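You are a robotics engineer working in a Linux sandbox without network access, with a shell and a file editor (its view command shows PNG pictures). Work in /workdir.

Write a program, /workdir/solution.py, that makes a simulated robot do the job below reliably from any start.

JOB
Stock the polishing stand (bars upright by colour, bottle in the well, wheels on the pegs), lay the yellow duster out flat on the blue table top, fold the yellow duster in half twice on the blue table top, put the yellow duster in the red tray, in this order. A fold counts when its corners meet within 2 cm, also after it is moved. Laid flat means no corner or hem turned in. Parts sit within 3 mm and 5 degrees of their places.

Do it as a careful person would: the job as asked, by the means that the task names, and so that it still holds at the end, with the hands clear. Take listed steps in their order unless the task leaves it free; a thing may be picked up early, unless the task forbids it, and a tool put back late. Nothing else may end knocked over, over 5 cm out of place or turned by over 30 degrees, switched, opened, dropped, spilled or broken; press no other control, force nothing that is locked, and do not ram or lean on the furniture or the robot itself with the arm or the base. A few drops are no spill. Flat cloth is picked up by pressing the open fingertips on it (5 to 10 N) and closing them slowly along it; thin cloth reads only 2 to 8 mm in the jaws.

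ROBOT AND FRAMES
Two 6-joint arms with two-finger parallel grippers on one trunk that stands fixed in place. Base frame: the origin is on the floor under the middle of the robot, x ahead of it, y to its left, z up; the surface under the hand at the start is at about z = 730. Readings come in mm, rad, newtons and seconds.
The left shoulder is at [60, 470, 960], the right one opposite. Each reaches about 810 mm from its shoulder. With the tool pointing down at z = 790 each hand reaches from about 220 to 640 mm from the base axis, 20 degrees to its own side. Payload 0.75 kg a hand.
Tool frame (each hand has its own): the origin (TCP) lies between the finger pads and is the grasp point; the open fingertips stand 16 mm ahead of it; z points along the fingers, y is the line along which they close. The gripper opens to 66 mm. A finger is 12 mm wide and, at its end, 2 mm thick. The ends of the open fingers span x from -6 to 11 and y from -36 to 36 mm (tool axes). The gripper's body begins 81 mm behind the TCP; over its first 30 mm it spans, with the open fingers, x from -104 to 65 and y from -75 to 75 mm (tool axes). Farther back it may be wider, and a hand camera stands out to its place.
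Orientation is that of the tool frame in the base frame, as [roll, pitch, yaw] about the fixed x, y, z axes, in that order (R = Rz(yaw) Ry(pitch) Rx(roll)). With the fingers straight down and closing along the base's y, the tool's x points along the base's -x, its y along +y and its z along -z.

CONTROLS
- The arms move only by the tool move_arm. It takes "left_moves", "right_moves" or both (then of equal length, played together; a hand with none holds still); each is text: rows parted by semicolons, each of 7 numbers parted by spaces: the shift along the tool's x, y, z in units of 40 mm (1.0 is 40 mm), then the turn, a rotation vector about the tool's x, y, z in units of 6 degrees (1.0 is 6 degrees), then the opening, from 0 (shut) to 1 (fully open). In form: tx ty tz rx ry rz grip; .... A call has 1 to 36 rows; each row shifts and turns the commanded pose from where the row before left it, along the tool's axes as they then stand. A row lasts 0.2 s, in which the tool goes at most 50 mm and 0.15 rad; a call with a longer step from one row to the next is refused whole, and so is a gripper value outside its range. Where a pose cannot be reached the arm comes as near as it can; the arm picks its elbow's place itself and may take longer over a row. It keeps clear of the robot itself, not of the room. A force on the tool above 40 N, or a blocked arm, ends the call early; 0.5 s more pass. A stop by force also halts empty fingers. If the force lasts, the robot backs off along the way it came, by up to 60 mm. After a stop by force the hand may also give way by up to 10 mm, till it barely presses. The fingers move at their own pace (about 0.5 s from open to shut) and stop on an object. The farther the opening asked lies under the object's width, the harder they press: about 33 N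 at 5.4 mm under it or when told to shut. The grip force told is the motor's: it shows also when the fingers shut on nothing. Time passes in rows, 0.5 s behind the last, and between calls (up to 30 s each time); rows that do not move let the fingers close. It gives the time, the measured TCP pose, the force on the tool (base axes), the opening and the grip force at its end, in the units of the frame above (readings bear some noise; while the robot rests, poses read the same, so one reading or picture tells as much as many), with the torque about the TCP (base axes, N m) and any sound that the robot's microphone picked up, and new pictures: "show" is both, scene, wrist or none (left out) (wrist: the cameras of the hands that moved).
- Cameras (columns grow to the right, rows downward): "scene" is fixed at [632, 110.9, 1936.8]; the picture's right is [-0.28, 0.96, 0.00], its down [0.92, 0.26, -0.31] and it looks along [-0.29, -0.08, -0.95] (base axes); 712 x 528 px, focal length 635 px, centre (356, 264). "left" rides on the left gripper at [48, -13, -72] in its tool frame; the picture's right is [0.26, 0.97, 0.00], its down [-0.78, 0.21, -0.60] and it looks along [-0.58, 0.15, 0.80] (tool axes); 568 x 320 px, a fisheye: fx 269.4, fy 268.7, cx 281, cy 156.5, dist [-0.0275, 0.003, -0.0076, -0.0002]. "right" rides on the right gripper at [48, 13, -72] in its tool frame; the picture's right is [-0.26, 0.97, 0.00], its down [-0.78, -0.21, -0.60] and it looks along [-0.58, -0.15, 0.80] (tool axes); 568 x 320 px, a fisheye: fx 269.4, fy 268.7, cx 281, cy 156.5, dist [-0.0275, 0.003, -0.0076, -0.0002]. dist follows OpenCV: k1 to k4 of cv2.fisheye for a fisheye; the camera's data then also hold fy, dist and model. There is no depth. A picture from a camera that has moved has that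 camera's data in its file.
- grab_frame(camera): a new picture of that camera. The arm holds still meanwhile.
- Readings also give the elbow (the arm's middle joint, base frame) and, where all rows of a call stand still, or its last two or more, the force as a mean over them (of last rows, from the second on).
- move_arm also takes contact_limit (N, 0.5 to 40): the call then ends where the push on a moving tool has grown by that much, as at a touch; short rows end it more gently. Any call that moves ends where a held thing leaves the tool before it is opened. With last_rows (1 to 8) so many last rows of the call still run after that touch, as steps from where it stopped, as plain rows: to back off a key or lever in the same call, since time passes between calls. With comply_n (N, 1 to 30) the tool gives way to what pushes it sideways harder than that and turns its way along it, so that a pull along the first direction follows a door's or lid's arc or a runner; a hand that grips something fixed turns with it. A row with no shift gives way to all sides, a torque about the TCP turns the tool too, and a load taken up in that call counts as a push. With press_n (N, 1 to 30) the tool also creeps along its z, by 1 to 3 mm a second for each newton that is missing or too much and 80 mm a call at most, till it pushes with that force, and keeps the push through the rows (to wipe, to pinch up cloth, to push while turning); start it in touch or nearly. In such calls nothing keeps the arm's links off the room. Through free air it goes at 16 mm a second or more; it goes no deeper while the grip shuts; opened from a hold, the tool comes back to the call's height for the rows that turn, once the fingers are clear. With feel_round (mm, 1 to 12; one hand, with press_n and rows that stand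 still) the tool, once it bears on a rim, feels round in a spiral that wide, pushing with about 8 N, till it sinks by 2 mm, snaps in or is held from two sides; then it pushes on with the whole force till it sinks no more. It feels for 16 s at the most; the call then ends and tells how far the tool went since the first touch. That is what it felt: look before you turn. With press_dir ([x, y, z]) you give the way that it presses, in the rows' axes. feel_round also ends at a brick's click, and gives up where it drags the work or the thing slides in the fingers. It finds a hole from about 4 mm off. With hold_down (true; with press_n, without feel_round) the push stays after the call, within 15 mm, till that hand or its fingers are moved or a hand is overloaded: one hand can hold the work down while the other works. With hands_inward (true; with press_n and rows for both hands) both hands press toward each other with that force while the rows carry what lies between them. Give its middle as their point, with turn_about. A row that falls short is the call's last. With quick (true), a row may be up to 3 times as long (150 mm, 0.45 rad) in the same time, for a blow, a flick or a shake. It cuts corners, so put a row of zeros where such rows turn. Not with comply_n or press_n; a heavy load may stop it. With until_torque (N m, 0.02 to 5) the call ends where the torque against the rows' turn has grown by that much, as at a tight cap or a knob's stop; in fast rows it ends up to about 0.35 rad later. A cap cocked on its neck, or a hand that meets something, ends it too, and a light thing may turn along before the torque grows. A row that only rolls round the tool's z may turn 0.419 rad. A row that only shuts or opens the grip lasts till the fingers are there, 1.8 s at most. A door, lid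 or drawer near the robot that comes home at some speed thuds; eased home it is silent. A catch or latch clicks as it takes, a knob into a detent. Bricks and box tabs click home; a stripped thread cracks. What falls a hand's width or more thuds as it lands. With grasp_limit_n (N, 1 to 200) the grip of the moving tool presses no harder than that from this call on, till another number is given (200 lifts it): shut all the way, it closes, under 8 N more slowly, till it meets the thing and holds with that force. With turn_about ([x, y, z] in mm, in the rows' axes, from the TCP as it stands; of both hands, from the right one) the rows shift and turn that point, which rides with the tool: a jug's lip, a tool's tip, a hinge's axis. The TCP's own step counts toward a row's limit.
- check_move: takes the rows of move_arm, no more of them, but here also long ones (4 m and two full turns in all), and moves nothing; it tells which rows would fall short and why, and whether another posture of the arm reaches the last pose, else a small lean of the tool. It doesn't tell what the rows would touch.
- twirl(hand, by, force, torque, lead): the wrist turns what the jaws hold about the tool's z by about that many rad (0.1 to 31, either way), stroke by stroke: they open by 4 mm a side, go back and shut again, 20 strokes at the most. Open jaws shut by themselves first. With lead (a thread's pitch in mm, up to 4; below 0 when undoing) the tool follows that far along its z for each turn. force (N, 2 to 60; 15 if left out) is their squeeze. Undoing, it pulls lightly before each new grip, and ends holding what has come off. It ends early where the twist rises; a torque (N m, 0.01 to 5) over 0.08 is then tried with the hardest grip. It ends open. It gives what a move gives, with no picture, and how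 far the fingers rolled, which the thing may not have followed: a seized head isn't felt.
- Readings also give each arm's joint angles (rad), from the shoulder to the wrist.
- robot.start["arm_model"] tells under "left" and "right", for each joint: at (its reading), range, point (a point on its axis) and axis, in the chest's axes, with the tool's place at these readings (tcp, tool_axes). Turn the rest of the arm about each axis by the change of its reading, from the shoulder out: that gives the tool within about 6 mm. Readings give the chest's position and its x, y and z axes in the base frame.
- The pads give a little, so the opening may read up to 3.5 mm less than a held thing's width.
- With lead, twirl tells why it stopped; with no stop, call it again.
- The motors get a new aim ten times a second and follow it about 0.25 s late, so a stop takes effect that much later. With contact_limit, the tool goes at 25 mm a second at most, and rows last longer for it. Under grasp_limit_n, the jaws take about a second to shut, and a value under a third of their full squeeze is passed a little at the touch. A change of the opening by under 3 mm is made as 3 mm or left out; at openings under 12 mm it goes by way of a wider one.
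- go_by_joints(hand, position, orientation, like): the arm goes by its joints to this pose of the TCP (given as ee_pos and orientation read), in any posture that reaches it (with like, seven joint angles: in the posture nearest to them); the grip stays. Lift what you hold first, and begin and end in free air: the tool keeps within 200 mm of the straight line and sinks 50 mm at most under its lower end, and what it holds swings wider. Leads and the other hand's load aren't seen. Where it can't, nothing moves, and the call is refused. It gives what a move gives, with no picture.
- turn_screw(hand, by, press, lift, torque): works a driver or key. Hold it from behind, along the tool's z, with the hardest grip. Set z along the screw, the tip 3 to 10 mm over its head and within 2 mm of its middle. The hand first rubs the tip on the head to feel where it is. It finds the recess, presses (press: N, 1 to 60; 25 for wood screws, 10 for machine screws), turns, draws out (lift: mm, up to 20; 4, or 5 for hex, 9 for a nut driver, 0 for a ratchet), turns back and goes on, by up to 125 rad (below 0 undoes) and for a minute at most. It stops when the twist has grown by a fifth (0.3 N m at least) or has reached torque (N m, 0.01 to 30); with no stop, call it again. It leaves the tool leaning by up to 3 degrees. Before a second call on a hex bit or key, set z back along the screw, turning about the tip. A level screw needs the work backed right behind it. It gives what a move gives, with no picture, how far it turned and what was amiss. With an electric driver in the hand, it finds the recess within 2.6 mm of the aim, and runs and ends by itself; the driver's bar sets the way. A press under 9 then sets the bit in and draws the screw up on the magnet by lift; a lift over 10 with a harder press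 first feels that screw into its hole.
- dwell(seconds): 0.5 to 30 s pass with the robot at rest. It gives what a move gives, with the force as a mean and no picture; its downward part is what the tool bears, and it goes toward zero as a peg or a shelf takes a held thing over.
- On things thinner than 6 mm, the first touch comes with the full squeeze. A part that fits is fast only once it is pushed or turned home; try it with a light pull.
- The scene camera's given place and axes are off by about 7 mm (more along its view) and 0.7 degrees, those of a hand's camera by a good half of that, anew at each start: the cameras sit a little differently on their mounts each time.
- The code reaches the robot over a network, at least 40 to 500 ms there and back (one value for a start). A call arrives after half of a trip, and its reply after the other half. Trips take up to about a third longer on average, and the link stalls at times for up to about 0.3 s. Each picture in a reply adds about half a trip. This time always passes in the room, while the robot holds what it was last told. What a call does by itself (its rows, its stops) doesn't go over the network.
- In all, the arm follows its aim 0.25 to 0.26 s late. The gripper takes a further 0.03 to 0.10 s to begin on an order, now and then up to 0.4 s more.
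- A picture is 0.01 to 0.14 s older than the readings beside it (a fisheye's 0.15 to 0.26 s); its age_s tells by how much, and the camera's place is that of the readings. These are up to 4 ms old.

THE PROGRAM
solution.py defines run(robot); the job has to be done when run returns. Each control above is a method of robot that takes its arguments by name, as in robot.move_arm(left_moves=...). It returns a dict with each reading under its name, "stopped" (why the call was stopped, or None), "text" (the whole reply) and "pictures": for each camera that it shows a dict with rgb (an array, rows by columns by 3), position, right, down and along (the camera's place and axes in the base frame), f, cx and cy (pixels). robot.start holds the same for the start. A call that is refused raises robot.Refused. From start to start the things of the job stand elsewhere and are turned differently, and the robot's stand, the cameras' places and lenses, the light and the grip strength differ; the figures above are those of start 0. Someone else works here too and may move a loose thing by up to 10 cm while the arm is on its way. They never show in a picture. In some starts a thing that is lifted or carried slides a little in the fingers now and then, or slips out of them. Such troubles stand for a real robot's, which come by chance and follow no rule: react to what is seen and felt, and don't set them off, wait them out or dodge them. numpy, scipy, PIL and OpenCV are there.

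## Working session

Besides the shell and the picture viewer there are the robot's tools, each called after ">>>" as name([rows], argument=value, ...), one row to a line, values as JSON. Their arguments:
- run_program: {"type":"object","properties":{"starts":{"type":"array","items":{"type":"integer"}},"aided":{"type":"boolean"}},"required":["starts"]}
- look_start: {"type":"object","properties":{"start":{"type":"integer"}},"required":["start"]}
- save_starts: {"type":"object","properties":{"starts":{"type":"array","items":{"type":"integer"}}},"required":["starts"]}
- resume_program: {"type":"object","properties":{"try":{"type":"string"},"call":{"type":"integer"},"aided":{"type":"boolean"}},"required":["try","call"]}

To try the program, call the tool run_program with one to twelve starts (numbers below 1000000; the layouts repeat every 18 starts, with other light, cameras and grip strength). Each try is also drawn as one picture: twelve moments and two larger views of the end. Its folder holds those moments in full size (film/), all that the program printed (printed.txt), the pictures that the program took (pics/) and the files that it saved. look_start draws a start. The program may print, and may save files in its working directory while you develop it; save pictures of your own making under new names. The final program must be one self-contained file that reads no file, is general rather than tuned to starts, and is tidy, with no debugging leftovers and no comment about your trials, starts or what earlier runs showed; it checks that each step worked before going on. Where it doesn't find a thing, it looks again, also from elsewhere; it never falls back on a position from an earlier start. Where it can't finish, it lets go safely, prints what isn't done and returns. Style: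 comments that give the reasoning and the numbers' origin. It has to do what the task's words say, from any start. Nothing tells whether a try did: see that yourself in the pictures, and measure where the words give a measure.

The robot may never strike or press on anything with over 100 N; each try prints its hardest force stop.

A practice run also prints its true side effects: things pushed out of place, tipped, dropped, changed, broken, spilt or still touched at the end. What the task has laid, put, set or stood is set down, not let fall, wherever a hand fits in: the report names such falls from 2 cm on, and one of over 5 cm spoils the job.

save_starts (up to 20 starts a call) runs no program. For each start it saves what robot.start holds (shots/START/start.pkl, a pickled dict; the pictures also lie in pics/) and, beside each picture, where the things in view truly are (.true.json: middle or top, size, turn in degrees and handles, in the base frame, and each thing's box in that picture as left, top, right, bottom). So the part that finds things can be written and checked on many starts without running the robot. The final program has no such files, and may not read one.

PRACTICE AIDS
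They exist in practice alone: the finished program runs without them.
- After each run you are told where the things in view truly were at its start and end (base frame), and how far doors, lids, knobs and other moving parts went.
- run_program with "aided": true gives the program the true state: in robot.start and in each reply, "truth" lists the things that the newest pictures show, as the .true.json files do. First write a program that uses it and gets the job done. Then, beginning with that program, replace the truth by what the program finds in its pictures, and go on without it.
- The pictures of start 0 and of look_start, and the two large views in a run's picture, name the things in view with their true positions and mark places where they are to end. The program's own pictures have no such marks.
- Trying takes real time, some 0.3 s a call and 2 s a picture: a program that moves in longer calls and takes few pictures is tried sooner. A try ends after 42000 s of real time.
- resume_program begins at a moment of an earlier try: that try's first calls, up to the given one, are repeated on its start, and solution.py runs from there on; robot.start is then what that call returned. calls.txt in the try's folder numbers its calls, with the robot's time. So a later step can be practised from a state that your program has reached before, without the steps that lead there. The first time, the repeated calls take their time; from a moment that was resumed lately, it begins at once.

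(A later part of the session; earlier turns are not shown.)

```bash
cd /workdir && cat src/70_duster.py
```

```text
# ---------------------------------------------------------------- spreading the duster
#
# The duster keeps a crease wherever it is bent back sharply. So a corner that may be turned in is never
# pinched, and the piece in the jaws, which can't turn over, always goes in front when the duster is laid.

X, Y = np.eye(2)
# A hem is pinched with one finger on the bare table, so that no strip is left over that could turn under.
HEM_DEPTH, HEM_END = SPAN / 2 - 3.5, 15.0
HANG = SIDE - 14                        # of the duster below two such pinches
TRAIL = SIDE * 2 ** 0.5 - 28            # and below one such pinch
LAYER = 2.5                             # the duster's thickness
LONG_GRIP = 185.0                       # hands farther apart than this lean little, and hold most of a hem
OPEN_SHARE = 0.72                       # a duster that covers more of its area can't be lying double
TOE = 15 * DEG                          # bows the hanging duster so that its lower corners point away from the robot


class Spreader(Pincher):
    true_hem = X                        # the direction from the hem that the last lay left free, into the duster
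    moves_left = 90                     # it takes about ten to spread it, but luck varies widely

    @property
    def lane(self):
        """From where to where along y the table is free between stand and tray."""
        return self.stand(box_points(*STAND_BOX))[:, 1].max(), self.tray(TRAY)[:, 1].min()

    @property
    def bed(self):
        """The middle of the duster's place: in that lane, as near as platform and table allow."""
        near = max(PLATFORM_X + 84, self.table.p[0] - TABLE_HALF[0] + 20)
        # The right arm runs out of reach when the table stands far to the left, so keep to the stand's side.
        return np.array([near + SIDE / 2, min(self.lane[0] + SIDE / 2 + 34, np.mean(self.lane))])

    @property
    def farthest(self):
        """How far ahead the fingertips may go, for the rails on the wall."""
        return self.table.p[0] + TABLE_HALF[0] - 46

    def duster(self, height=2.0):
        """The duster's outline in a new picture from above."""
        for _ in range(3):
            view = self.look()
            cloth = cloth_in(view, height)
            if cloth:
                self.find_tray(view)
                return cloth
        raise Lost

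    def within_reach(self, middle, apart, toe=0.0):
        """Whether both hands, side by side, can hold the duster so far apart about this point."""
        columns, body = self.obstacles(), hand_points(8)
        return all(any(arm.room(pose) > 0.08 and columns.clearance(pose(body)) > 10 and pose(HAND_BODY)[:, 2].min() > TABLE_Z + 15
                       for pose in reaching(arm, middle + side * apart / 2 * np.r_[Y, 0], -side * np.pi / 2,
                                            least_lean(apart), self.rolls[arm.name] - side * toe))
                   for arm, side in zip(self.arms, (1, -1)))

    def hem_grip(self, cloth, hem, exact, deeper=0.0, away=False):
        """Both hands' poses as far apart on a hem as they can get, or None. With the hands side by side the
        hem faces the robot, or else `away` from it. An `exact` grip has both corners with the ridges along the hem."""
        stations = [HEM_END, hem.length - HEM_END]
        if not exact:
            stations += [station for trim in (20, 45, 70) for station in (HEM_END + trim, hem.length - HEM_END - trim)
                         if hem.length - trim > LONG_GRIP + 2 * HEM_END]
        options, grips = {}, []
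        for arm, station in itertools.product(self.arms, stations):
            at_corner = station < 30 or hem.whole and station > hem.length - 30
            spot = cloth.nearest(hem.start + station * hem.way) + (HEM_DEPTH + deeper) * hem.inward
            turns = (-10, 0, 10) if exact else (-10, 0, 10, 80, 90, 100) if at_corner else (-20, -10, 0, 10, 20, 70, 90, 110)
            options[arm, station] = self.pinch_options(arm, spot, hem.way, turns, SPAN)
        for left, right in itertools.permutations(stations, 2):
            if (abs(left - right) > min(LONG_GRIP, hem.length - 2 * HEM_END - 1)
                    and (cross(hem.inward, hem.way) * (left - right) < 0) == away):
                pair = self.best_pair(options[self.left, left], options[self.right, right])
                if pair:
                    grips.append((pair[0] - abs(left - right) / 20, *pair[1:]))
        return min(grips, key=lambda grip: grip[0])[1:] if grips else None

    def take_hem(self, hem, grip):
        """Pinch a hem. Returns how far apart to hold the hands, the y for their middle that keeps the duster
        in its lane, and how long it hangs."""
        note("HEM", hem.start, hem.end, hem.chance, hem.doubt)
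        apart = self.pinch_both(*grip) - 5
        spare = max(0.0, SIDE - 2 * HEM_END - apart)        # of the held hem, beyond the second hand
        corner_right = norm(tips(self.right)[:2] - hem.start) < hem.length / 2
        self.true_hem = X if spare > 0.8 * SIDE or hem.whole else Y if corner_right else -Y
        return apart, self.bed[1] - spare * (0.45 if corner_right else 0.0), np.hypot(HANG, 0.7 * spare)

    def fling(self, points, apart, toe=0.0):
        """Lift what both hands hold to the first of the points, take it through the others and let go."""
        here, start = (tips(self.left) + tips(self.right))[:2] / 2, points[0]
        via = at((2 * here + start[:2]) / 3, 0.5 * (start[2] - TABLE_Z))
        self.carry_both([via, start - 45 * UP, start], apart, toe=toe, fling=points[1:])
        self.let_go(*self.arms)

    def lay_back(self, hem, grip):
        """Take the duster by a hem that faces the robot, and lay it on its place from the far edge to the near one."""
        apart, y, length = self.take_hem(hem, grip)
        end, toe = np.array([self.bed[0] - SIDE / 2 + 30, y]), TOE * (apart > LONG_GRIP)
        run = min(265.0, self.farthest - 70 - end[0])
        while run > 200 and not self.within_reach(at(end + run * X, length + 40), apart, toe):
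            run -= 5
        note("run", run, apart)
        self.fling(flinging(end, X, run - 230, run, length), apart, toe)

    def lay_forward(self, hem, grip, away):
        """Take the duster by a hem and lay it so that the opposite hem lies before the robot.

        If the held hem faces the robot, this turns the duster over, and that hem is laid back on top of it.
        """
        apart, y, length = self.take_hem(hem, grip)
        end = np.array([self.bed[0] + SIDE / 2, y])
        start = max(0.0, end[0] - self.farthest + 30)
        while start < 80 and not self.within_reach(at(end - start * X, length + 40), apart):
            start += 5
        points = flinging(end, -X, start, 205, length)
        limit = end[0] - (0 if away else 95)
        while len(points) > 5 and not (points[-1][0] <= limit and self.within_reach(points[-1], apart)
                                       and self.within_reach(at(points[-1], 14), apart) | (not away)):
            points.pop()
        x, height = points[-1][0], points[-1][2] - TABLE_Z
        rest = [(x, 14)] if away else [(x, 0.7 * height), (x - 20, 0.4 * height), (x - 55, 26), (x - 80, 13)]
        note("run", start, apart, x, height)
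        if height > 14:
            points += list(paced([points[-1], *(at((x, y), height) for x, height in rest)], 24))[1:]
        self.true_hem = X
        self.fling(points, apart)

    def facing(self, cloth, hem):
        """The turn, and the place for the duster's middle, that bring a hem before both hands; or None."""
        angle = -angle_of(hem.inward)
        outline, ends = ((points - cloth.middle) @ rot_z(angle)[:2, :2].T for points in (cloth.outline, np.array([hem.start, hem.end])))
        near = self.bed[0] - SIDE / 2 + 8 if hem.length > LONG_GRIP else PLATFORM_X + 135     # close hands lean apart
        goal = np.array([min(near - ends[0, 0], self.farthest + 10 - outline[:, 0].max()), self.lane[0] + 28 - outline[:, 1].min()])
        reach = norm(goal + ends - self.right.shoulder[:2]).min()
        fits = goal[1] + outline[:, 1].max() < self.lane[1] + 10 and reach < 665 and abs(angle) < 75 * DEG    # more crumples it
        return (angle, goal) if fits and (abs(angle) > 10 * DEG or norm(goal - cloth.middle) > 12) else None

    def slide(self, cloth, angle, goal):
        """Press both open fingertips on the duster's middle, and turn and shift it on the table."""
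        arm, parts = self.left, eased(max(abs(angle) / 0.09, norm(goal - cloth.middle) / 8))
        heading = bearing(arm, (goal + cloth.middle) / 2) - angle / 2
        for lean in np.array([0, 9, -9, 18, -18, 27, 36]) * DEG:
            path = [tips_at(at(cloth.middle + part ** 2 * (goal - cloth.middle), 0), heading + part * angle, lean)
                    for part in [0, *parts]]
            if min(arm.room(pose) for pose in [hovering(path[0], 75), *path]) > 0.02:
                break
        note("SLIDE", angle / DEG, cloth.middle, goal, lean / DEG)
        self.touch(arm, path[0], FULL_OPEN, 4)
        self.stroke(arm, [pose.raised(arm.pose.p[2] - path[0].p[2]) for pose in path[1:]], FULL_OPEN, 4)
        self.go(arm, hovering(arm.pose, FLIGHT), speed=15)
        self.true_hem = X

    def trail(self, cloth, deeper, repeats):
        """Hang the duster from one of its tips, which untangles it, and lay it out from there."""
        # It folds most easily along its threads, and those run with the hems.
        places = [(-corner.inward, [(corner.point + (HEM_END + deeper) * leg + (HEM_DEPTH + deeper) * unit(other - other @ leg * leg), leg)
                                    if corner.angle > 70 * DEG else (corner.inside(28 + deeper), leg)
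                                    for leg, other in itertools.permutations(corner.legs)])
                  for corner in sorted(cloth.corners(), key=lambda corner: -corner.chance)]
        skip = max(0, repeats - 1) % 3          # taken by the same tip again, it falls the same way
        places = places[skip:] + places[:skip]
        for arm, (out, spots) in itertools.product(self.arms, places + [(X, [(cloth.middle, X), (cloth.middle, Y)])]):
            options = [option for spot, way in spots for option in self.pinch_options(arm, spot, way, (-10, 0, 10), SPAN + deeper)]
            if options:
                break
        # The tip is to go in front, and the wrist has to be able to turn it there.
        turn = self.trail_course() - angle_of(out)
        pose = min(options, key=lambda option: option[0] + abs(wrap(heading_of(option[1]) + turn + 45 * DEG)), default=(0, None))[1]
        self.pinch(arm, pose, SPAN + deeper)
        if arm is self.left:
            self.lay_trail(-45 * DEG + np.clip(wrap(heading_of(pose) + turn + 45 * DEG), -0.8, 0.8))
        else:                           # only fetch it
            self.carry(arm, [tips(arm) + 380 * UP, at(self.bed - (60, 60), 380)])

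    def trail_course(self):
        return max(42 * DEG, np.arccos(min(1.0, (self.farthest - 75 - PLATFORM_X - 130) / TRAIL)))

    def lay_trail(self, heading):
        """Lay what the left hand holds from the near right to the far left. What hangs lowest is always one of
        the duster's own corners, and that comes to lie before both hands."""
        arm, way = self.left, rot_z(self.trail_course())[:2, 0]
        end = np.array([PLATFORM_X + 130, self.bed[1] - 145]) + TRAIL * way
        start, *points = flinging(end, -way, TRAIL - 240, TRAIL - 10, TRAIL + 15)
        self.carry(arm, [at(tips(arm), max(200, tips(arm)[2] - TABLE_Z)), start - 40 * UP, start], heading, fling=points)
        self.let_go(arm)
        self.true_hem = X

    def pinning(self, point, level, way, width, step):
        """The pose with one fingertip at a point and the other `width` away along `way`, lower by `step`.
        Without that step the hand has the axes `level`."""
        R = rot(np.arctan(step / max(width, 25)) * np.cross(UP, np.r_[way, 0])) @ level
        return Pose(point - R @ PINCH + R[:, 1] * np.sign(R[:2, 1] @ way) * width / 2, R)

    def unroll(self, spot, way, lead, thickness, turns=(0, -15, 15)):
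        """Set the shut jaws down `lead` mm before a spot and slide them there. Then one fingertip pins the duster,
        and the other, a layer higher, strokes on along `way`."""
        options = [(*option, arm) for arm in self.arms
                   for option in self.pinch_options(arm, spot + 33 * way, left_of(way), turns, FULL_OPEN)]
        for _, level, arm in sorted(options, key=lambda option: option[0]):
            along = unit(level.R[:2, 1]) * np.sign(level.R[:2, 1] @ way)
            pin = spot + 25 * (way - along)
            first, last = (self.pinning(at(point, thickness), level.R, along, 0, -LAYER) for point in (pin - lead * along, pin))
            if min(arm.room(first), arm.room(hovering(first, 75))) > 0.02:
                self.park(self.other(arm))
                self.fly(arm, hovering(first, 75), opening=0)
                self.go(arm, first.raised(4), last.raised(4), speed=10)
                self.press(arm, 4, 4 + thickness)
                pin, widths = tips(arm), np.linspace(13, FULL_OPEN, 11)
                self.stroke(arm, [self.pinning(pin, level.R, along, width, -LAYER) for width in widths], widths, 4)
                note("unroll", arm.name, pin - (0, 0, 730), tips(arm) - pin)
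                self.go(arm, hovering(arm.pose, FLIGHT), speed=15)
                return
        note("unroll out of reach")

    def iron(self, cloth, corners):
        """Open corners that are turned onto the duster."""
        middle = cloth.quad().mean(0)
        for corner in corners:
            out, short = unit(corner - middle), norm(cloth.nearest(corner) - corner)
            note("IRON", corner, short)
            # The corner's tip lies twice as far in as its fold.
            self.unroll(corner - (2 * short + 15) * out, out, 0, LAYER, range(-45, 46, 15))

    def stretch(self, cloth):
        """Draw out the ripples that would make a fold run askew: press near each slack corner and pull outward."""
        for corner in cloth.slack_corners():
            out = unit(corner - cloth.middle)
            options = [(*option, arm) for arm in self.arms
                       for option in self.pinch_options(arm, corner - 24 * out, out, range(-90, 90, 30), 0)]
            if options:
                _, end, arm = min(options, key=lambda option: option[0])
                self.park(self.other(arm))
                self.touch(arm, end.moved(np.r_[-18 * out, 0]), 0, 3)
                self.play({arm: [arm.pose.moved(arm.slack + np.r_[step * out, 0]) for step in (4, 9, 14, 18)]}, pressing=True)
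                self.go(arm, arm.pose.raised(30), speed=6)      # slowly, since the soft arm springs back as it lifts
                self.let_go(arm)

    def put_down(self, arm):
        """Lay what one hand holds on the duster's place, clear of stand and tray, and let go."""
        end = self.bed - (SIDE / 2 - 30, 95)
        try:
            if holding(arm) and tips(arm)[2] > TABLE_Z + 60:
                if arm is self.left:
                    return self.lay_trail(None)
                self.carry(arm, [at(end + step * X, height) for step, height in ((190, 300), (120, 220), (20, 60), (0, 12))],
                           heading_of(arm.pose))
        except Lost:
            pass
        self.let_go(arm)

    def release(self):
        """Put down whatever the hands hold, and take them out of the picture. The left has more reach and goes last."""
        if holding(self.left) and self.right.width < 16:
            self.let_go(self.right)
            self.park(self.right)
        for arm in sorted(self.arms, key=holding):
            if arm.width < 16:
                self.put_down(arm)
            self.park(arm)

    def likely_hems(self, cloth, last, sheet):
        """The hems worth pinching after the lay `last`, the most promising first."""
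        opened = cloth.area > OPEN_SHARE * SIDE ** 2
        # Where that lay should have left a true hem, it may look less like one.
        trust = {"O": 0.6, "F": 0.6, "W": 0.2}.get(last, 0.0)
        # If the duster has come out short, the hem that was held is the one that lies turned in.
        suspect = opened and last in ("W", "L") and not (sheet and cloth.frame()[2][0] > SIDE - 8)

        def merit(hem):
            place = -1 if suspect and hem.inward[0] > 0.7 else hem.inward @ (self.true_hem * (not suspect, 1))
            return 2 * place + 4 * hem.chance + 3 * hem.whole + min(hem.length, SIDE - 10) / 12 - max(hem.doubt, 2.5)

        # On an open duster any long hem is a better bet than to begin anew.
        hems = [hem for hem in (cloth.sides() if sheet else cloth.hems()) if opened and hem.length > LONG_GRIP
                or hem.chance + trust * (hem.inward @ self.true_hem > 0.5) > 0.58]
        return sorted(hems, key=merit, reverse=True)

    def next_move(self, cloth, done):
        """A letter for the move that the duster needs next, and that move. `done` has the letters so far:
        Trail, Walk along a part of a hem, Lay by a whole hem, Forward, Over, Iron, Rotate, Stretch, and ! where one failed."""
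        failures, share = done[-6:].count("!"), cloth.area / SIDE ** 2
        lays = "".join(letter for letter in done.split("T")[-1] if letter in "WLFO")
        opened, turned, deeper = share > OPEN_SHARE, lays.endswith(("O", "F")), 3.0 * (failures % 3)
        anew = "T", lambda: self.trail(cloth, 2 * deeper, done[len(done.rstrip("T!")):].count("T"))
        # A duster that lies double passes for a smaller one, and a lay by its corners only clamps the layers.
        doubled = lays.endswith("LL") and not opened
        if not (done or opened) or doubled or len(lays) + failures >= (14 if opened or turned else 7 if share > 0.6 else 4):
            return anew
        sheet = share > 0.85 and cloth.square()
        if (sheet or turned) and not done.endswith("I"):
            corners = [corner for corner, short in zip(cloth.quad(), cloth.shortfalls())
                       if BLUNT <= short < 45 and (sheet or corner[0] < cloth.middle[0])]
            if corners:
                return "I", lambda: self.iron(cloth, corners)
        # A corner that ironing hasn't opened is turned under. If a fling doesn't free it, it has to come on top.
        since = done.replace("O", "T").split("T")[-1]
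        over = sheet and since.count("LI") + since.count("WI") > 1
        hems = self.likely_hems(cloth, lays[-1:], sheet)
        for hem in hems:
            for away, exact in itertools.product((False, True), (True, False) if hem.whole else (False,)):
                if away and not (hem.whole or opened and hem.length > LONG_GRIP + 2 * HEM_END):
                    continue
                grip = self.hem_grip(cloth, hem, exact, deeper, away)
                if grip and (away or over):
                    return "F" if away else "O", lambda: self.lay_forward(hem, grip, away)
                if grip:
                    return "L" if hem.whole else "W", lambda: self.lay_back(hem, grip)
                if hem.whole and not exact and hem.inward[0] > 0.8 and not done.endswith("R") and self.facing(cloth, hem):
                    return "R", lambda: self.slide(cloth, *self.facing(cloth, hem))
        for hem in hems if "R" not in done[-2:] else ():
            if self.facing(cloth, hem):
                return "R", lambda: self.slide(cloth, *self.facing(cloth, hem))
        return anew

    def spread(self):
        """Lay the duster out flat. Returns its outline.

        Trailed, it shows a corner with a stretch of its hems. Held there and at a point of one hem, it hangs
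        with that corner's other hem free, and so that shows whole when it is laid. By that it is laid out.
        """
        done = ""
        while self.moves_left > 0:
            self.moves_left -= 1
            try:
                cloth = self.duster()
                cloth_truth(self, "SPREAD?")
                note("RECT", cloth.frame()[2], cloth.shortfalls(), cloth.area ** .5, [(round(float(k.doubt), 1), round(float(k.chance), 1)) for k in cloth.corners() if k.doubt < 4.5], [(round(h.length), h.whole) for h in cloth.hems()])
                self.done = done  # dbg
                checkpoint(self)
                # A corner that has been ironed open stands up a little, and so looks shorter.
                flat = cloth.flat(BLUNT + 4 * done.endswith(("I", "S")))
                if flat and (done.endswith("S") or not len(cloth.slack_corners())):
                    note("FLAT")
                    return cloth
                letter, move = ("S", lambda: self.stretch(cloth)) if flat else self.next_move(cloth, done)
                done += letter
                note("DOING", done)
                move()
            except Lost:
                done += "!"
                note("LOST", done, [l.split(", in ")[1] for l in traceback.format_exc().split("\n") if ", in " in l][1:])
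            self.release()
        raise Failed("the duster could not be laid out flat")
```

```bash
cd /workdir && cat src/55_cloth.py && cat dev/main_g.py
```

```text
# ---------------------------------------------------------------- seeing the duster

SIDE = 292.0                            # of the square duster, measured in pictures of it lying flat
STEP = 2.0
BLUNT = 10.0                            # a corner that stays so far inside the square is turned in
SHORTEST_HEM = 85.0                     # on less there is no room for both hands


def cross(a, b):
    return a[..., 0] * b[..., 1] - a[..., 1] * b[..., 0]


def meeting(first, second):
    """Where two lines, a point and a direction each, cross."""
    (a, u), (b, v) = first, second
    return a + u * cross(b - a, v) / (cross(u, v) + 1e-9)


class Corner:
    """A point of the outline with the directions of the two borders that leave it."""

    def __init__(self, point, legs, bow, view):
        self.point, self.legs = point, legs
        self.inward = unit(legs[0] + legs[1])
        self.angle = np.arccos(np.clip(legs[0] @ legs[1], -1, 1))
        # How unlike the duster's own corner it is, whose hems run straight and at a right angle: 1 to 2 for those.
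        self.doubt = abs(self.angle - np.pi / 2) / (10 * DEG) + bow / 2
        # Folds make corners too, but mostly blunt ones, and their bulges are unevenly lit.
        grid = np.array([(a, b, 1) for a in range(5, 50, 3) for b in range(5, 50, 3) if a + b < 62], float)
        shade = np.log(view.colours(view.project(grid @ [[*legs[0], 0], [*legs[1], 0], at(point, 2)]), 0.5)[:, :2].mean(1) + 4)
        uneven = np.std(shade - grid @ np.linalg.lstsq(grid, shade, rcond=None)[0])
        self.chance = 1 / (1 + np.exp(max(0.0, self.angle - np.pi / 2) / (10 * DEG)) * (uneven / 0.06) ** 1.6)

    @property
    def clean(self):
        return self.doubt < 3.3

    def inside(self, depth):
        return self.point + depth * self.inward


class Hem:
    """A straight stretch of the outline from a corner on; a whole one ends at the next corner."""

    def __init__(self, start, end, side, whole, chance=1.0, doubt=0.0):
        self.start, self.end, self.whole, self.chance, self.doubt = start, end, whole, chance, doubt
        self.way, self.length = unit(end - start), norm(end - start)
        self.inward = side * left_of(self.way)


class Cloth:
    """The duster's outline on the table, counterclockwise, with a point every STEP mm."""

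    def __init__(self, view, blob, height):
        self.view = view
        contours = cv2.findContours(blob.astype(np.uint8), cv2.RETR_EXTERNAL, cv2.CHAIN_APPROX_NONE)[0]
        pixels = gaussian_filter1d(max(contours, key=len)[:, 0].astype(float), 1.0, axis=0, mode="wrap")
        pixels = self.on_edge(pixels)
        points = view.lift(pixels, height)[:, :2]
        if cross(points, np.roll(points, -1, 0)).sum() < 0:
            points = points[::-1]
        along = np.r_[0, np.cumsum(norm(points - np.roll(points, -1, 0)))]
        self.outline = np.array([np.interp(np.arange(0, along[-1], STEP), along[:-1], axis) for axis in points.T]).T
        self.area = cross(points, np.roll(points, -1, 0)).sum() / 2
        self.middle = view.lift(mask_pixels(blob).mean(0), height)[:2]
        pixels = view.project(np.c_[self.outline, np.full(len(self.outline), TABLE_Z + height)])
        columns, rows = np.rint(pixels).astype(int).T
        self.free = view.shows(pixels) & grown(view.clear, -3)[rows.clip(0, blob.shape[0] - 1),
                                                               columns.clip(0, blob.shape[1] - 1)]

    def on_edge(self, pixels):
        """Move border pixels to where the colour is half way from yellow to its surroundings."""
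        along = unit(np.roll(pixels, -2, 0) - np.roll(pixels, 2, 0))
        normals, offsets = np.c_[-along[:, 1], along[:, 0]], np.arange(-3, 3.1, 0.5)
        yellow = self.view.colours(pixels[:, None] + offsets[:, None] * normals[:, None]) @ (1.0, 0.3, -1.0)
        change = np.diff(yellow, axis=1) ** 2
        shift = change @ (offsets[1:] - 0.25) / (change.sum(1) + 1e-6)
        return pixels + gaussian_filter1d(shift, 1.0, mode="wrap")[:, None] * normals

    def corners(self):
        """The outline's convex bends, sharpest first."""
        points, span = self.outline, int(30 / STEP)
        back, ahead = unit(np.roll(points, span, 0) - points), unit(np.roll(points, -span, 0) - points)
        angles = np.arctan2(cross(ahead, back), np.sum(ahead * back, 1)) % (2 * np.pi)
        found = []
        for k in np.argsort(angles):
            around = np.arange(k - span, k + span + 1) % len(points)
            if angles[k] > 140 * DEG or angles[around].min() < angles[k] or not self.free[around[5:-5]].all():
                continue
            lines, bow = [], 0.0
            for side in (1, -1):
                leg = (k + side * np.arange(int(8 / STEP), int(60 / STEP))) % len(points)
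                leg = points[leg[self.free[leg]]] if self.free[leg].sum() > 8 else points[leg]
                axes = np.linalg.svd(leg - leg.mean(0))[2]
                lines.append((leg.mean(0), axes[0] * np.sign(axes[0] @ (leg.mean(0) - points[k]))))
                bow = max(bow, np.abs((leg - leg.mean(0)) @ axes[1]).max())
            meet = meeting(*lines)
            blunt = norm(meet - points[k])
            found.append(Corner(meet if blunt < 8 else points[k], (lines[0][1], lines[1][1]), max(bow, blunt / 3), self.view))
        return found

    def hems(self):
        """The straight stretches of the outline that begin at a corner."""
        corners, found = [corner for corner in self.corners() if corner.doubt < 4.5], []
        for corner, side in itertools.product(corners, (1, -1)):
            first = np.argmin(norm(self.outline - corner.point))
            indices = (first + side * np.arange(int((SIDE + 24) / STEP))) % len(self.outline)
            run = self.outline[indices] - corner.point
            for k in range(len(run) - 1, int(SHORTEST_HEM / STEP), -1):
                way, length = unit(run[k]), norm(run[k])
                if (np.abs(cross(run[:k], way)).max() < 4 + length / 30 and way @ corner.legs[side < 0] > np.cos(20 * DEG)
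                        and length > SHORTEST_HEM and self.free[indices[:k]].mean() > 0.8):
                    partners = [other for other in corners if norm(other.point - corner.point - run[k]) < 28
                                and norm(other.point - corner.point) > SIDE - 30]
                    if not partners or partners[0].chance < corner.chance:
                        found.append(Hem(corner.point, corner.point + run[k], side, False, corner.chance, corner.doubt))
                    if partners and side > 0:
                        # A fold across the duster has two square corners as well, so a whole hem is less sure.
                        other = partners[0]
                        chance = np.sort([corner.chance, other.chance]) @ (0.3, 0.7) - 0.15
                        found.append(Hem(corner.point, other.point, side, True, chance, max(corner.doubt, other.doubt)))
                    break
        return found

    def rectangle(self):
        """Corners of the rectangle along whose sides most of the outline runs, counterclockwise."""
        points = self.outline[self.free]
        (x, y), size, angle = cv2.minAreaRect(points.astype(np.float32))

        def misses(v):
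            local = np.abs((points - v[:2]) @ rot_z(v[2])[:2, :2])
            return (local - v[3:]).max(1)

        v = least_squares(misses, [x, y, angle * DEG, size[0] / 2, size[1] / 2], loss="cauchy",
                          f_scale=2.0, x_scale=[1, 1, 0.01, 1, 1]).x
        return v[:2] + (v[3:] * [(1, 1), (-1, 1), (-1, -1), (1, -1)]) @ rot_z(v[2])[:2, :2].T

    def frame(self):
        """That rectangle's middle, the direction of its sides that point away from the robot, and its depth and width."""
        corners = self.rectangle()
        sides = np.roll(corners, -1, 0) - corners
        k = np.argmax(unit(sides)[:, 0])
        return corners.mean(0), unit(sides[k]), norm(sides[[k, k - 1]])

    def chord(self, point, way, half_width=12.0):
        """The middle and the length of the cloth's extent along `way` through a point."""
        offsets = self.outline - point
        along = offsets[np.abs(cross(offsets, way)) < half_width] @ way
        if not along.min(initial=0) < 0 < along.max(initial=0):
            raise Lost
        back, front = np.median(along[along < 0]), np.median(along[along > 0])
        return point + (back + front) / 2 * way, front - back

    def edge(self, point, way, half_width):
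        """Where that extent ends."""
        middle, length = self.chord(point, way, half_width)
        return middle + length / 2 * way

    def nearest(self, point):
        return self.outline[np.argmin(norm(self.outline - point))]

    def square(self):
        """Whether the whole square shows, its corners perhaps turned in."""
        return np.abs(sides_of(self.rectangle()) - SIDE).max() < 22

    def quad(self):
        """Where the hems would meet if they ran straight on at each corner of that rectangle."""
        corners, meets = self.rectangle(), []
        for k, corner in enumerate(corners):
            lines = []
            for other in corners[[k - 1, k - 3]]:
                way, offsets = unit(other - corner), self.outline - corner
                along, aside = offsets @ way, cross(way, offsets)
                near = (np.abs(aside) < 25) & (along > 30) & (along < 150)
                fit = least_squares(lambda v: v[0] + v[1] * along[near] / 100 - aside[near], [0, 0], loss="cauchy").x if near.any() else (0, 0)
                lines.append((corner + fit[0] * left_of(way), way + fit[1] / 100 * left_of(way)))
            meets.append(meeting(*lines))
        return np.array(meets)

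    def shortfalls(self):
        """How far the outline stays from each of those points."""
        return np.array([norm(self.outline - corner).min() for corner in self.quad()])

    def sides(self):
        """The hems of that square, less what is turned in at their ends."""
        corners, trims = self.quad(), [1.4 * short * (short > BLUNT) for short in self.shortfalls().clip(0, 35)]
        ways = unit(corners - np.roll(corners, 1, 0))
        return [Hem(corners[k - 1] + trims[k - 1] * ways[k], corners[k] - trims[k] * ways[k], 1, True,
                    1 - 0.6 * (trims[k - 1] > 0) - 0.6 * (trims[k] > 0)) for k in range(4)]

    def flat(self, blunt):
        return (self.area > 0.96 * SIDE ** 2 and np.abs(sides_of(self.rectangle()) - SIDE).max() < 14
                and sides_of(self.quad()).min() > SIDE - 24 and self.shortfalls().max() < blunt)

    def slack_corners(self):
        """The ends of the diagonals that ripples have shortened. The corners' roundness takes 8 mm of a taut one."""
        ends = np.array([self.nearest(corner) for corner in self.quad()])
        return ends[norm(ends - np.roll(ends, 2, 0)) < SIDE * 2 ** 0.5 - 13]

    def folded(self, length):
        """Whether the outline is a neat rectangle, half the duster's side by `length`. A fold's bend takes up to 5 mm,
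        and layers that miss each other by 2 cm add 1 cm or more."""
        size = np.sort(self.frame()[2])
        excess = size - (SIDE / 2, length)
        return -11 < excess.min() and excess.max() < 10 and self.area > 0.93 * size.prod() and self.shortfalls().max() < 18


def sides_of(corners):
    return norm(corners - np.roll(corners, -1, 0))


def cloth_in(view, height=2.0):
    """The duster as a picture shows it, taken to lie so high over the table; None if it doesn't show."""
    # The arms are known only roughly by their poses. Better, all that is neither duster nor table hides something.
    known, view.clear = view.clear, np.ones_like(view.clear)
    yellow, (u, v) = view.painted("yellow"), (view.chroma - view.reference).transpose(2, 0, 1)
    view.clear = known | grown(grown(yellow | (v - u > -0.2) & (view.light > 22), 2), -2)
    found = blobs(grown(grown(yellow, 2), -2), 300)
    return Cloth(view, found[0], height) if found else None
import resource
PEEK = False
LIMIT = 25 * 60
_next = Spreader.next_move
def _limited(self, cloth, done):
    if time.time() - _STATE['w0'] > LIMIT: raise Failed('time')
    return _next(self, cloth, done)
Spreader.next_move = _limited
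K['spy'] = True
def run(robot):
    path = resumed(robot)
    w = restore(Folder, robot, path) if path else Folder(Spy(robot))
    try:
        if not path:
            w.calibrate(); w.find_tray(w.look()); note('STOCKED', see_to_stand(w)); checkpoint(w)
        while not w.fold_and_stow(w.spread()):
            c = w.duster()
            if c.frame()[2].max() < 180:
                if not w.in_tray(c): w.into_tray(c); rel(w, 'into_tray')
                break
        note('STAND', see_to_stand(w), 'RSS', resource.getrusage(0).ru_maxrss // 1024)
    except Exception:
        note(traceback.format_exc())
```

```bash
cd /workdir && cat src/00_head.py src/10_arm.py src/45_room.py
```

```text
"""Stock the polishing stand, spread the duster, fold it twice and put it in the tray.

Lengths are mm, angles rad, poses in the base frame unless a name says otherwise.
"""
import copy
import itertools

import cv2
import numpy as np
from scipy.ndimage import gaussian_filter1d, map_coordinates
from scipy.optimize import least_squares
from scipy.spatial.transform import Rotation

TABLE_Z = 730.0
TABLE_HALF = np.array([240.0, 500.0])
PLATFORM_X, PLATFORM_Z = 182.0, 836.0   # front edge and top of the slab that carries the arms
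TIP = 16.0                              # the fingertips stand this far ahead of the TCP
FULL_OPEN = 66.0
UP = np.array([0.0, 0.0, 1.0])
DOWN = np.diag([-1.0, 1.0, -1.0])       # fingers down, closing along y, hand camera on the robot's side
DEG = np.pi / 180


class Failed(Exception):
    """A step could not be done."""


def rot_z(angle):
    c, s = np.cos(angle), np.sin(angle)
    return np.array([[c, -s, 0.0], [s, c, 0.0], [0.0, 0.0, 1.0]])


def rot_y(angle):
    c, s = np.cos(angle), np.sin(angle)
    return np.array([[c, 0.0, s], [0.0, 1.0, 0.0], [-s, 0.0, c]])


def rot(vector):
    return cv2.Rodrigues(np.asarray(vector, float))[0]


def rotvec(matrix):
    return Rotation.from_matrix(matrix).as_rotvec()


def wrap(angle, period=2 * np.pi):
    return (angle + period / 2) % period - period / 2


def unit(vector):
    return vector / (np.linalg.norm(vector, axis=-1, keepdims=True) + 1e-12)


def norm(vector):
    return np.linalg.norm(vector, axis=-1)


def at(xy, height):
    """The point that lies `height` over the table at xy."""
    return np.array([xy[0], xy[1], TABLE_Z + height])


def hand_turn(yaw, lean=0.0):
    """Tool axes with the jaws level: `lean` swings the fingers from straight down toward heading `yaw`."""
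    return rot_z(yaw) @ rot_y(-lean) @ DOWN


class Pose:
    """A rigid placement; `a * b` chains two, `a(points)` carries points into the outer frame."""

    def __init__(self, p=(0.0, 0.0, 0.0), R=np.eye(3)):
        self.p, self.R = np.array(p, float), np.array(R, float)

    def __mul__(self, other):
        return Pose(self(other.p), self.R @ other.R)

    def __call__(self, points):
        return np.asarray(points, float) @ self.R.T + self.p

    def inv(self):
        return Pose(-self.R.T @ self.p, self.R.T)

    def moved(self, shift, turn=(0.0, 0.0, 0.0)):
        """Shifted, and turned about its own origin, along the outer axes."""
        return Pose(self.p + shift, rot(turn) @ self.R)

    def raised(self, height):
        return Pose(self.p + height * UP, self.R)

    def backed(self, distance):
        """Drawn back along its own z."""
        return Pose(self.p - distance * self.R[:, 2], self.R)

    def toward(self, other, part):
        return self.moved(part * (other.p - self.p), part * rotvec(other.R @ self.R.T))

    @property
    def yaw(self):
        return np.arctan2(self.R[1, 0], self.R[0, 0])


def on_table(x, y, yaw=0.0):
    return Pose((x, y, TABLE_Z), rot_z(yaw))
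# ---------------------------------------------------------------- arms

ROW_MM, ROW_RAD = 48.0, 0.145           # just under what a row may do


class Arm:
    """One arm. Its joint angles are taken in the right arm's sense and always with the elbow up."""

    def __init__(self, name, start):
        self.name = name
        model = start["arm_model"][name]
        points, chest = np.array(model["point"]), np.array([0.0, 0.0, start["chest position"][2]])
        upper = points[3] - points[1]
        self.shoulder = points[1] + chest
        self.upper, self.fore = norm(upper), norm(points[5] - points[3])
        self.hand = norm(np.array(model["tcp"]) - points[5])
        self.crook = np.arctan2(norm(upper[:2]), upper[2]) - model["at"][1]
        ranges = np.delete(np.array(model["range"]), 2, axis=0)
        # Stay off the joints' ends, off the stretched elbow and off the straight wrist.
        self.low = np.maximum(ranges[:, 0] + 0.08, [-9, -9, self.crook + 0.27, -2.0, 0.2, -9])
        self.high = np.minimum(ranges[:, 1] - 0.06, [9, 9, 2.75, 2.0, 9, 9])
        self.senses = np.where([1, 0, 0, 1, 0, 1], -np.sign(self.shoulder[1]), 1)      # the left arm is the mirror image
        self.offset = np.zeros(6)       # true joint angles less their readings, found by calibration
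        self.side = np.zeros(6)         # the way each joint last moved, -1 to 1
        self.slack = np.zeros(3)        # how far the aim lies inside what the hand presses on
        self.aim_R = DOWN.copy()        # rows are given in the commanded axes; they start straight down
        self.opening = FULL_OPEN
        self.read(start)

    def read(self, reply):
        turn = Rotation.from_euler("xyz", reply[self.name + "_orientation"]).as_matrix()
        self.read_pose = Pose(reply[self.name + "_ee_pos"], turn)
        self.read_q = self.solve(self.read_pose)
        self.strayed = np.abs(np.delete(reply[self.name + "_joint angles"], 2) * self.senses - self.read_q).max() > 0.4
        self.width = reply[self.name + "_width"]
        self.force = np.array(reply[self.name + "_contact_force"])

    @property
    def q(self):
        return self.read_q + self.offset

    @property
    def pose(self):
        return self.forward(self.q)

    def joints_at(self, q):
        """Elbow and wrist."""
        heading = rot_z(q[0])
        elbow = self.shoulder + heading @ rot_y(q[1] + self.crook)[:, 2] * self.upper
        return elbow, elbow + heading @ rot_y(q[1] + q[2])[:, 2] * self.fore

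    def forward(self, q):
        R = rot_z(q[0]) @ rot_y(q[1] + q[2]) @ rot_z(q[3]) @ rot_y(q[4]) @ rot_z(q[5])
        return Pose(self.joints_at(q)[1] + self.hand * R[:, 2], R)

    def solve(self, pose):
        """Joint angles for a tool pose; beyond its reach the arm comes out stretched."""
        w = pose.p - self.hand * pose.R[:, 2] - self.shoulder
        cos_bend = (w @ w - self.upper ** 2 - self.fore ** 2) / (2 * self.upper * self.fore)
        bend = np.arccos(np.clip(cos_bend, -1, 1))
        slope = np.arctan2(np.hypot(w[0], w[1]), w[2])
        slope -= np.arctan2(self.fore * np.sin(bend), self.upper + self.fore * np.cos(bend))
        heading = np.arctan2(w[1], w[0])
        M = (rot_z(heading) @ rot_y(slope + bend)).T @ pose.R
        return np.array([heading, slope - self.crook, bend + self.crook, np.arctan2(M[1, 2], M[0, 2]),
                         np.arccos(np.clip(M[2, 2], -1, 1)), np.arctan2(M[2, 1], -M[2, 0])])

    def room(self, pose):
        """How far the joint nearest to its limit stays off it; below zero the pose is out of reach."""
        q = self.solve(pose)
        return min((q - self.low).min(), (self.high - q).min())

    def play(self, q):
        """How far friction leaves each joint behind its aim: half the gap between the step responses
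        in the two directions. It grows with the load, so at the shoulder with the wrist's reach."""
        reach = norm((self.joints_at(q)[1] - self.shoulder)[:2])
        return np.array([2.2, 2.5 + 0.028 * reach, 4.0, 2.0, 2.0, 1.0]) * 1e-3

    def find_aim(self):
        """Reckon the commanded axes anew, since stops change them. Parked, the hand droops 22 mrad from them."""
        self.aim_R = rot(-0.022 * rot_z(self.q[0])[:, 1]) @ self.forward(self.read_q + self.play(self.q) * self.side).R

    def aims(self, path):
        """Poses to command so that the true hand runs through `path`, friction allowed for."""
        last, side = self.q, self.side.copy()
        poses, sides = [self.forward(self.read_q + self.play(last) * side).moved(self.slack)], [side]
        for pose in path:
            q = np.clip(self.solve(pose), self.low - 0.05, self.high + 0.05)
            side = np.clip(side + (q - last) / 1e-3, -1, 1)     # a step of 2 mrad counts as a reversal
            poses.append(self.forward(q - self.offset + self.play(q) * side))
            sides.append(side)
            last = q
        return poses, sides

    def swing(self, goal, here=None, speed=34.0):
        """A path through free air: the TCP on a straight line, the wrist unwinding as its joints must."""
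        here = here or self.pose
        q0, q1 = self.solve(here), self.solve(goal)

        def along(part):
            by_joints = self.forward(q0 + part * (q1 - q0))
            return Pose(here.p + part * (goal.p - here.p), by_joints.R)

        steps = [along(part) for part in np.linspace(0, 1, 9)]
        if min(self.room(pose) for pose in steps[1:-1]) < min(0.0, self.room(here)):
            def along(part):
                return self.forward(q0 + part * (q1 - q0))
            steps = [along(part) for part in np.linspace(0, 1, 9)]
        return [along(part) for part in eased(rows_needed(steps, speed))]


def rows_needed(poses, speed):
    pairs = list(zip(poses, poses[1:]))
    return max(sum(norm(b.p - a.p) for a, b in pairs) / speed,
               sum(norm(rotvec(b.R @ a.R.T)) for a, b in pairs) / 0.11)


def eased(rows):
    """Fractions of a way that takes `rows` rows at full speed, with a soft start and stop."""
    count = int(np.ceil(rows + (1.5 if rows > 1 else 0.5)))
    index = np.arange(count) + 0.5
    pace = np.minimum(1.0, np.minimum(index, count - index) / 1.5)
    return np.cumsum(pace) / pace.sum()


def line(start, goal, speed=30.0):
    """A straight path, `speed` mm a row at the most."""
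    return [start.toward(goal, part) for part in eased(rows_needed([start, goal], speed))]


def through(poses, speed=30.0):
    return [pose for a, b in zip(poses, poses[1:]) for pose in line(a, b, speed)]


class Mover:
    """Plays paths of true tool poses on the robot."""

    def __init__(self, robot):
        self.robot = robot
        self.left, self.right = Arm("left", robot.start), Arm("right", robot.start)
        self.arms = (self.left, self.right)

    def other(self, arm):
        return self.left if arm is self.right else self.right

    def play(self, paths, openings=None, pressing=False, **options):
        """Run {arm: poses}. `openings` gives an arm one width, or one for each pose.

        With `pressing` the path ends against something. Returns why the robot stopped, or None.
        """
        count = max(len(path) for path in paths.values())
        tracks = {}
        for arm, path in paths.items():
            widths = list(np.atleast_1d((openings or {}).get(arm, arm.opening)))
            widths += widths[-1:] * (count - len(widths))
            tracks[arm] = (*arm.aims(list(path) + [path[-1]] * (count - len(path))), widths)
        rows = {arm: [] for arm in paths}
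        for i in range(count):
            pieces = max(max(norm(aims[i + 1].p - aims[i].p) / ROW_MM,
                             norm(rotvec(aims[i + 1].R @ aims[i].R.T)) / ROW_RAD)
                         for aims, _, _ in tracks.values())
            pieces = int(pieces / (3 if options.get("quick") else 1)) + 1
            for arm, (aims, sides, widths) in tracks.items():
                step = ((aims[i + 1].p - aims[i].p) / pieces, rotvec(aims[i + 1].R @ aims[i].R.T) / pieces)
                rows[arm] += [(*step, widths[i], sides[i + 1])] * pieces
        stopped = None
        for first in range(0, len(next(iter(rows.values()))), 36):
            stopped = self.send({arm: rows[arm][first:first + 36] for arm in paths}, options)
            if stopped:
                break
        for arm, path in paths.items():
            short = path[-1].p[2] - arm.pose.p[2]
            arm.slack = min(0.0, short) * UP if pressing and not stopped else np.zeros(3)
        return stopped

    def send(self, rows, options):
        texts, turns = {}, {}
        for arm, steps in rows.items():
            R, lines, turns[arm] = arm.aim_R, [], []
            for shift, turn, width, _ in steps:
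                numbers = [*(R.T @ shift / 40), *(R.T @ turn / (6 * DEG)), np.clip(width / FULL_OPEN, 0, 1)]
                lines.append(" ".join("%.5f" % number for number in numbers))
                R = rot(turn) @ R
                turns[arm].append(R)
            texts[arm.name + "_moves"] = ";".join(lines)
        reply = self.robot.move_arm(**texts, **options)
        for arm in self.arms:
            arm.read(reply)
        for arm, steps in rows.items():
            done = -1
            if reply["stopped"]:
                words = reply["stopped"].replace(":", " ").replace(",", " ").split()
                numbers = [int(b) for a, b in zip(words, words[1:]) if a == "row" and b.isdigit()]
                done = min(numbers[0], len(steps)) - 1 if numbers else -1
            arm.aim_R, arm.opening, arm.side = turns[arm][done], steps[done][2], steps[done][3]
            if "measured" in (reply["stopped"] or "") or norm(rotvec(arm.aim_R @ arm.read_pose.R.T)) > 5 * DEG:
                arm.aim_R = arm.read_pose.R     # the robot has taken its aim back to where it stands
        return reply["stopped"]

    def regain_posture(self, arm, goal):
        """Bring an arm whose elbow or wrist has flipped over to a goal in free air, in the posture that all plans assume."""
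        q = arm.solve(goal)
        try:
            arm.read(self.robot.go_by_joints(hand=arm.name, position=goal.p.tolist(), like=np.insert(q * arm.senses, 2, 0).tolist(),
                                             orientation=Rotation.from_matrix(goal.R).as_euler("xyz").tolist()))
        except self.robot.Refused:
            return
        arm.aim_R, arm.slack = goal.R, np.zeros(3)

    def go(self, arm, *goals, speed=30.0, opening=None, **options):
        """Straight lines through the goals."""
        openings = None if opening is None else {arm: opening}
        return self.play({arm: through([arm.pose, *goals], speed)}, openings, **options)

    def hold_still(self, openings, rows=1, **options):
        """Rows without motion, in which the fingers go to {arm: width, or one width for each row}."""
        steps = {arm: [(np.zeros(3), np.zeros(3), width, arm.side) for width in np.resize(widths, rows)]
                 for arm, widths in openings.items()}
        return self.send(steps, options)

    def press(self, arm, force, way):
        """Creep straight down, by about `way` mm, till the hand pushes with `force`."""
        rows = min(36, int(max(0.0, way) / 3.2) + 4)        # through the air it creeps 16 mm a second
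        self.play({arm: [arm.pose.raised(-1.5)] * rows}, pressing=True,
                  press_n=force, press_dir=list(arm.aim_R.T @ -UP))

    def settle(self, goals, within=1.2, tries=3):
        """Correct what friction has left between the hands and their goals."""
        for _ in range(tries):
            off = {arm: [goal] for arm, goal in goals.items()
                   if norm((arm.pose.p - goal.p) * [1, 1, 0.5]) > within}
            if not off:
                return
            self.play(off)
# ---------------------------------------------------------------- keeping the hand clear

TIP_X = 3.4                             # the middle of the fingertips along the tool's x
FLIGHT = 105.0                          # over the table; the tallest thing, the bottle in its well, is 86


def spaced(*ranges):
    return np.array(list(itertools.product(*(np.linspace(a, b, int((b - a) / 14) + 2) if b > a else [a]
                                             for a, b in ranges))))


# The gripper's body as described, and a box round the camera.
HAND_BODY = np.vstack([spaced((-104, 65), (-75, 75), (-81, -81)), spaced((30, 72), (-34, 34), (-61, -61)),
                       spaced((72, 72), (-34, 34), (-110, -75)), spaced((65, 65), (-75, 75), (-125, -95)),
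                       spaced((-104, -104), (-40, 40), (-125, -95)), spaced((45, 45), (-40, 40), (-200, -140))])


def hand_points(width):
    """Points on the hand in the tool frame. The fingers widen and thicken from their tips on."""
    fingers = [(x, side * (width / 2 + out), TIP - up) for up in range(0, 76, 6) for side in (-1, 1)
               for x in (-1.4 - 0.19 * up, 8.2 + 0.15 * up) for out in (0.0, 2 + 0.6 * up)]
    return np.vstack([fingers, HAND_BODY])


class Columns:
    """Obstacles as upright columns: (pose, half sizes, rounding, top over the table) each."""

    def __init__(self, columns):
        self.middles = np.array([pose.p[:2] for pose, *_ in columns])
        self.turns = np.exp(-1j * np.array([pose.yaw for pose, *_ in columns]))
        self.halves, self.radii, self.tops = (np.array([column[k] for column in columns], float) for k in (1, 2, 3))

    def clearance(self, points):
        local = ((points[:, None, :2] - self.middles) @ (1, 1j)) * self.turns
        dx, dy = np.abs(local.real) - self.halves[:, 0], np.abs(local.imag) - self.halves[:, 1]
        aside = np.hypot(dx.clip(0), dy.clip(0)) + np.maximum(dx, dy).clip(None, 0) - self.radii
        over = points[:, 2:] - TABLE_Z - self.tops
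        return (np.hypot(aside.clip(0), over.clip(0)) + np.maximum(aside, over).clip(None, 0)).min()


class Pilot(Finder):
    """Moves the hands between the things."""

    def obstacles(self, but=None):
        stand = self.stand
        columns = [(on_table(PLATFORM_X - 500, 0), (500, 590), 0, PLATFORM_Z - TABLE_Z),
                   (self.table * Pose((TABLE_HALF[0] + 470, 0, 0)), (500, 2000), 0, 2000),    # the wall's rails
                   (stand * Pose((np.mean(RACK[:2]), np.mean(RACK[2:]), 0)),
                    (np.ptp(RACK[:2]) / 2, np.ptp(RACK[2:]) / 2), 0, RACK_TOP),
                   (stand * Pose((*WELL, 0)), (0, 0), WELL_RADIUS, RACK_TOP)]
        columns += [(stand * Pose((*peg, 0)), (0, 0), 5, PEG_TOP) for peg in PEGS]
        columns += [(self.tray * Pose(R=rot_z(k * np.pi / 2)) * Pose((TRAY_HALF - 3, 0, 0)), (3, TRAY_HALF), 0, TRAY_RIM)
                    for k in range(4)]
        for part in self.loose + self.seated:
            if part is but:
                continue
            top = part.points[:, 2].max() - TABLE_Z
            if part.upright and part.kind != "bar":
                columns.append((part.pose, (0, 0), SHAPES[part.kind][:, 0].max(), top))
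            else:
                (x, y), size, angle = cv2.minAreaRect(part.points[:, :2].astype(np.float32))
                columns.append((on_table(x, y, angle * DEG), np.divide(size, 2), 0, top))
        return Columns(columns)

    def fly(self, arm, goal, load=np.zeros((0, 3)), opening=None, but=None):
        """Swing to a goal, by the lowest arc that keeps the hand and its load (tool frame) clear."""
        columns, here = self.obstacles(but), arm.pose
        points = np.vstack([hand_points(max(arm.width, opening or 0)), load])
        enough = min(15.0, columns.clearance(here(points)) - 3, columns.clearance(goal(points)) - 3)
        ways = []
        for height in (0, FLIGHT + 10, FLIGHT + 50, FLIGHT + 100):
            a, b = (pose.raised(max(0.0, TABLE_Z + height - pose(points)[:, 2].min())) for pose in (here, goal))
            path = (line(here, a) if a.p[2] > here.p[2] else []) + arm.swing(b, a)
            path += line(b, goal) if b.p[2] > goal.p[2] else []
            ways.append((min(columns.clearance(pose(points)) for pose in path), path))
            if ways[-1][0] > enough:
                break
        return self.play({arm: max(ways, key=lambda way: way[0])[1]}, None if opening is None else {arm: opening})
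```

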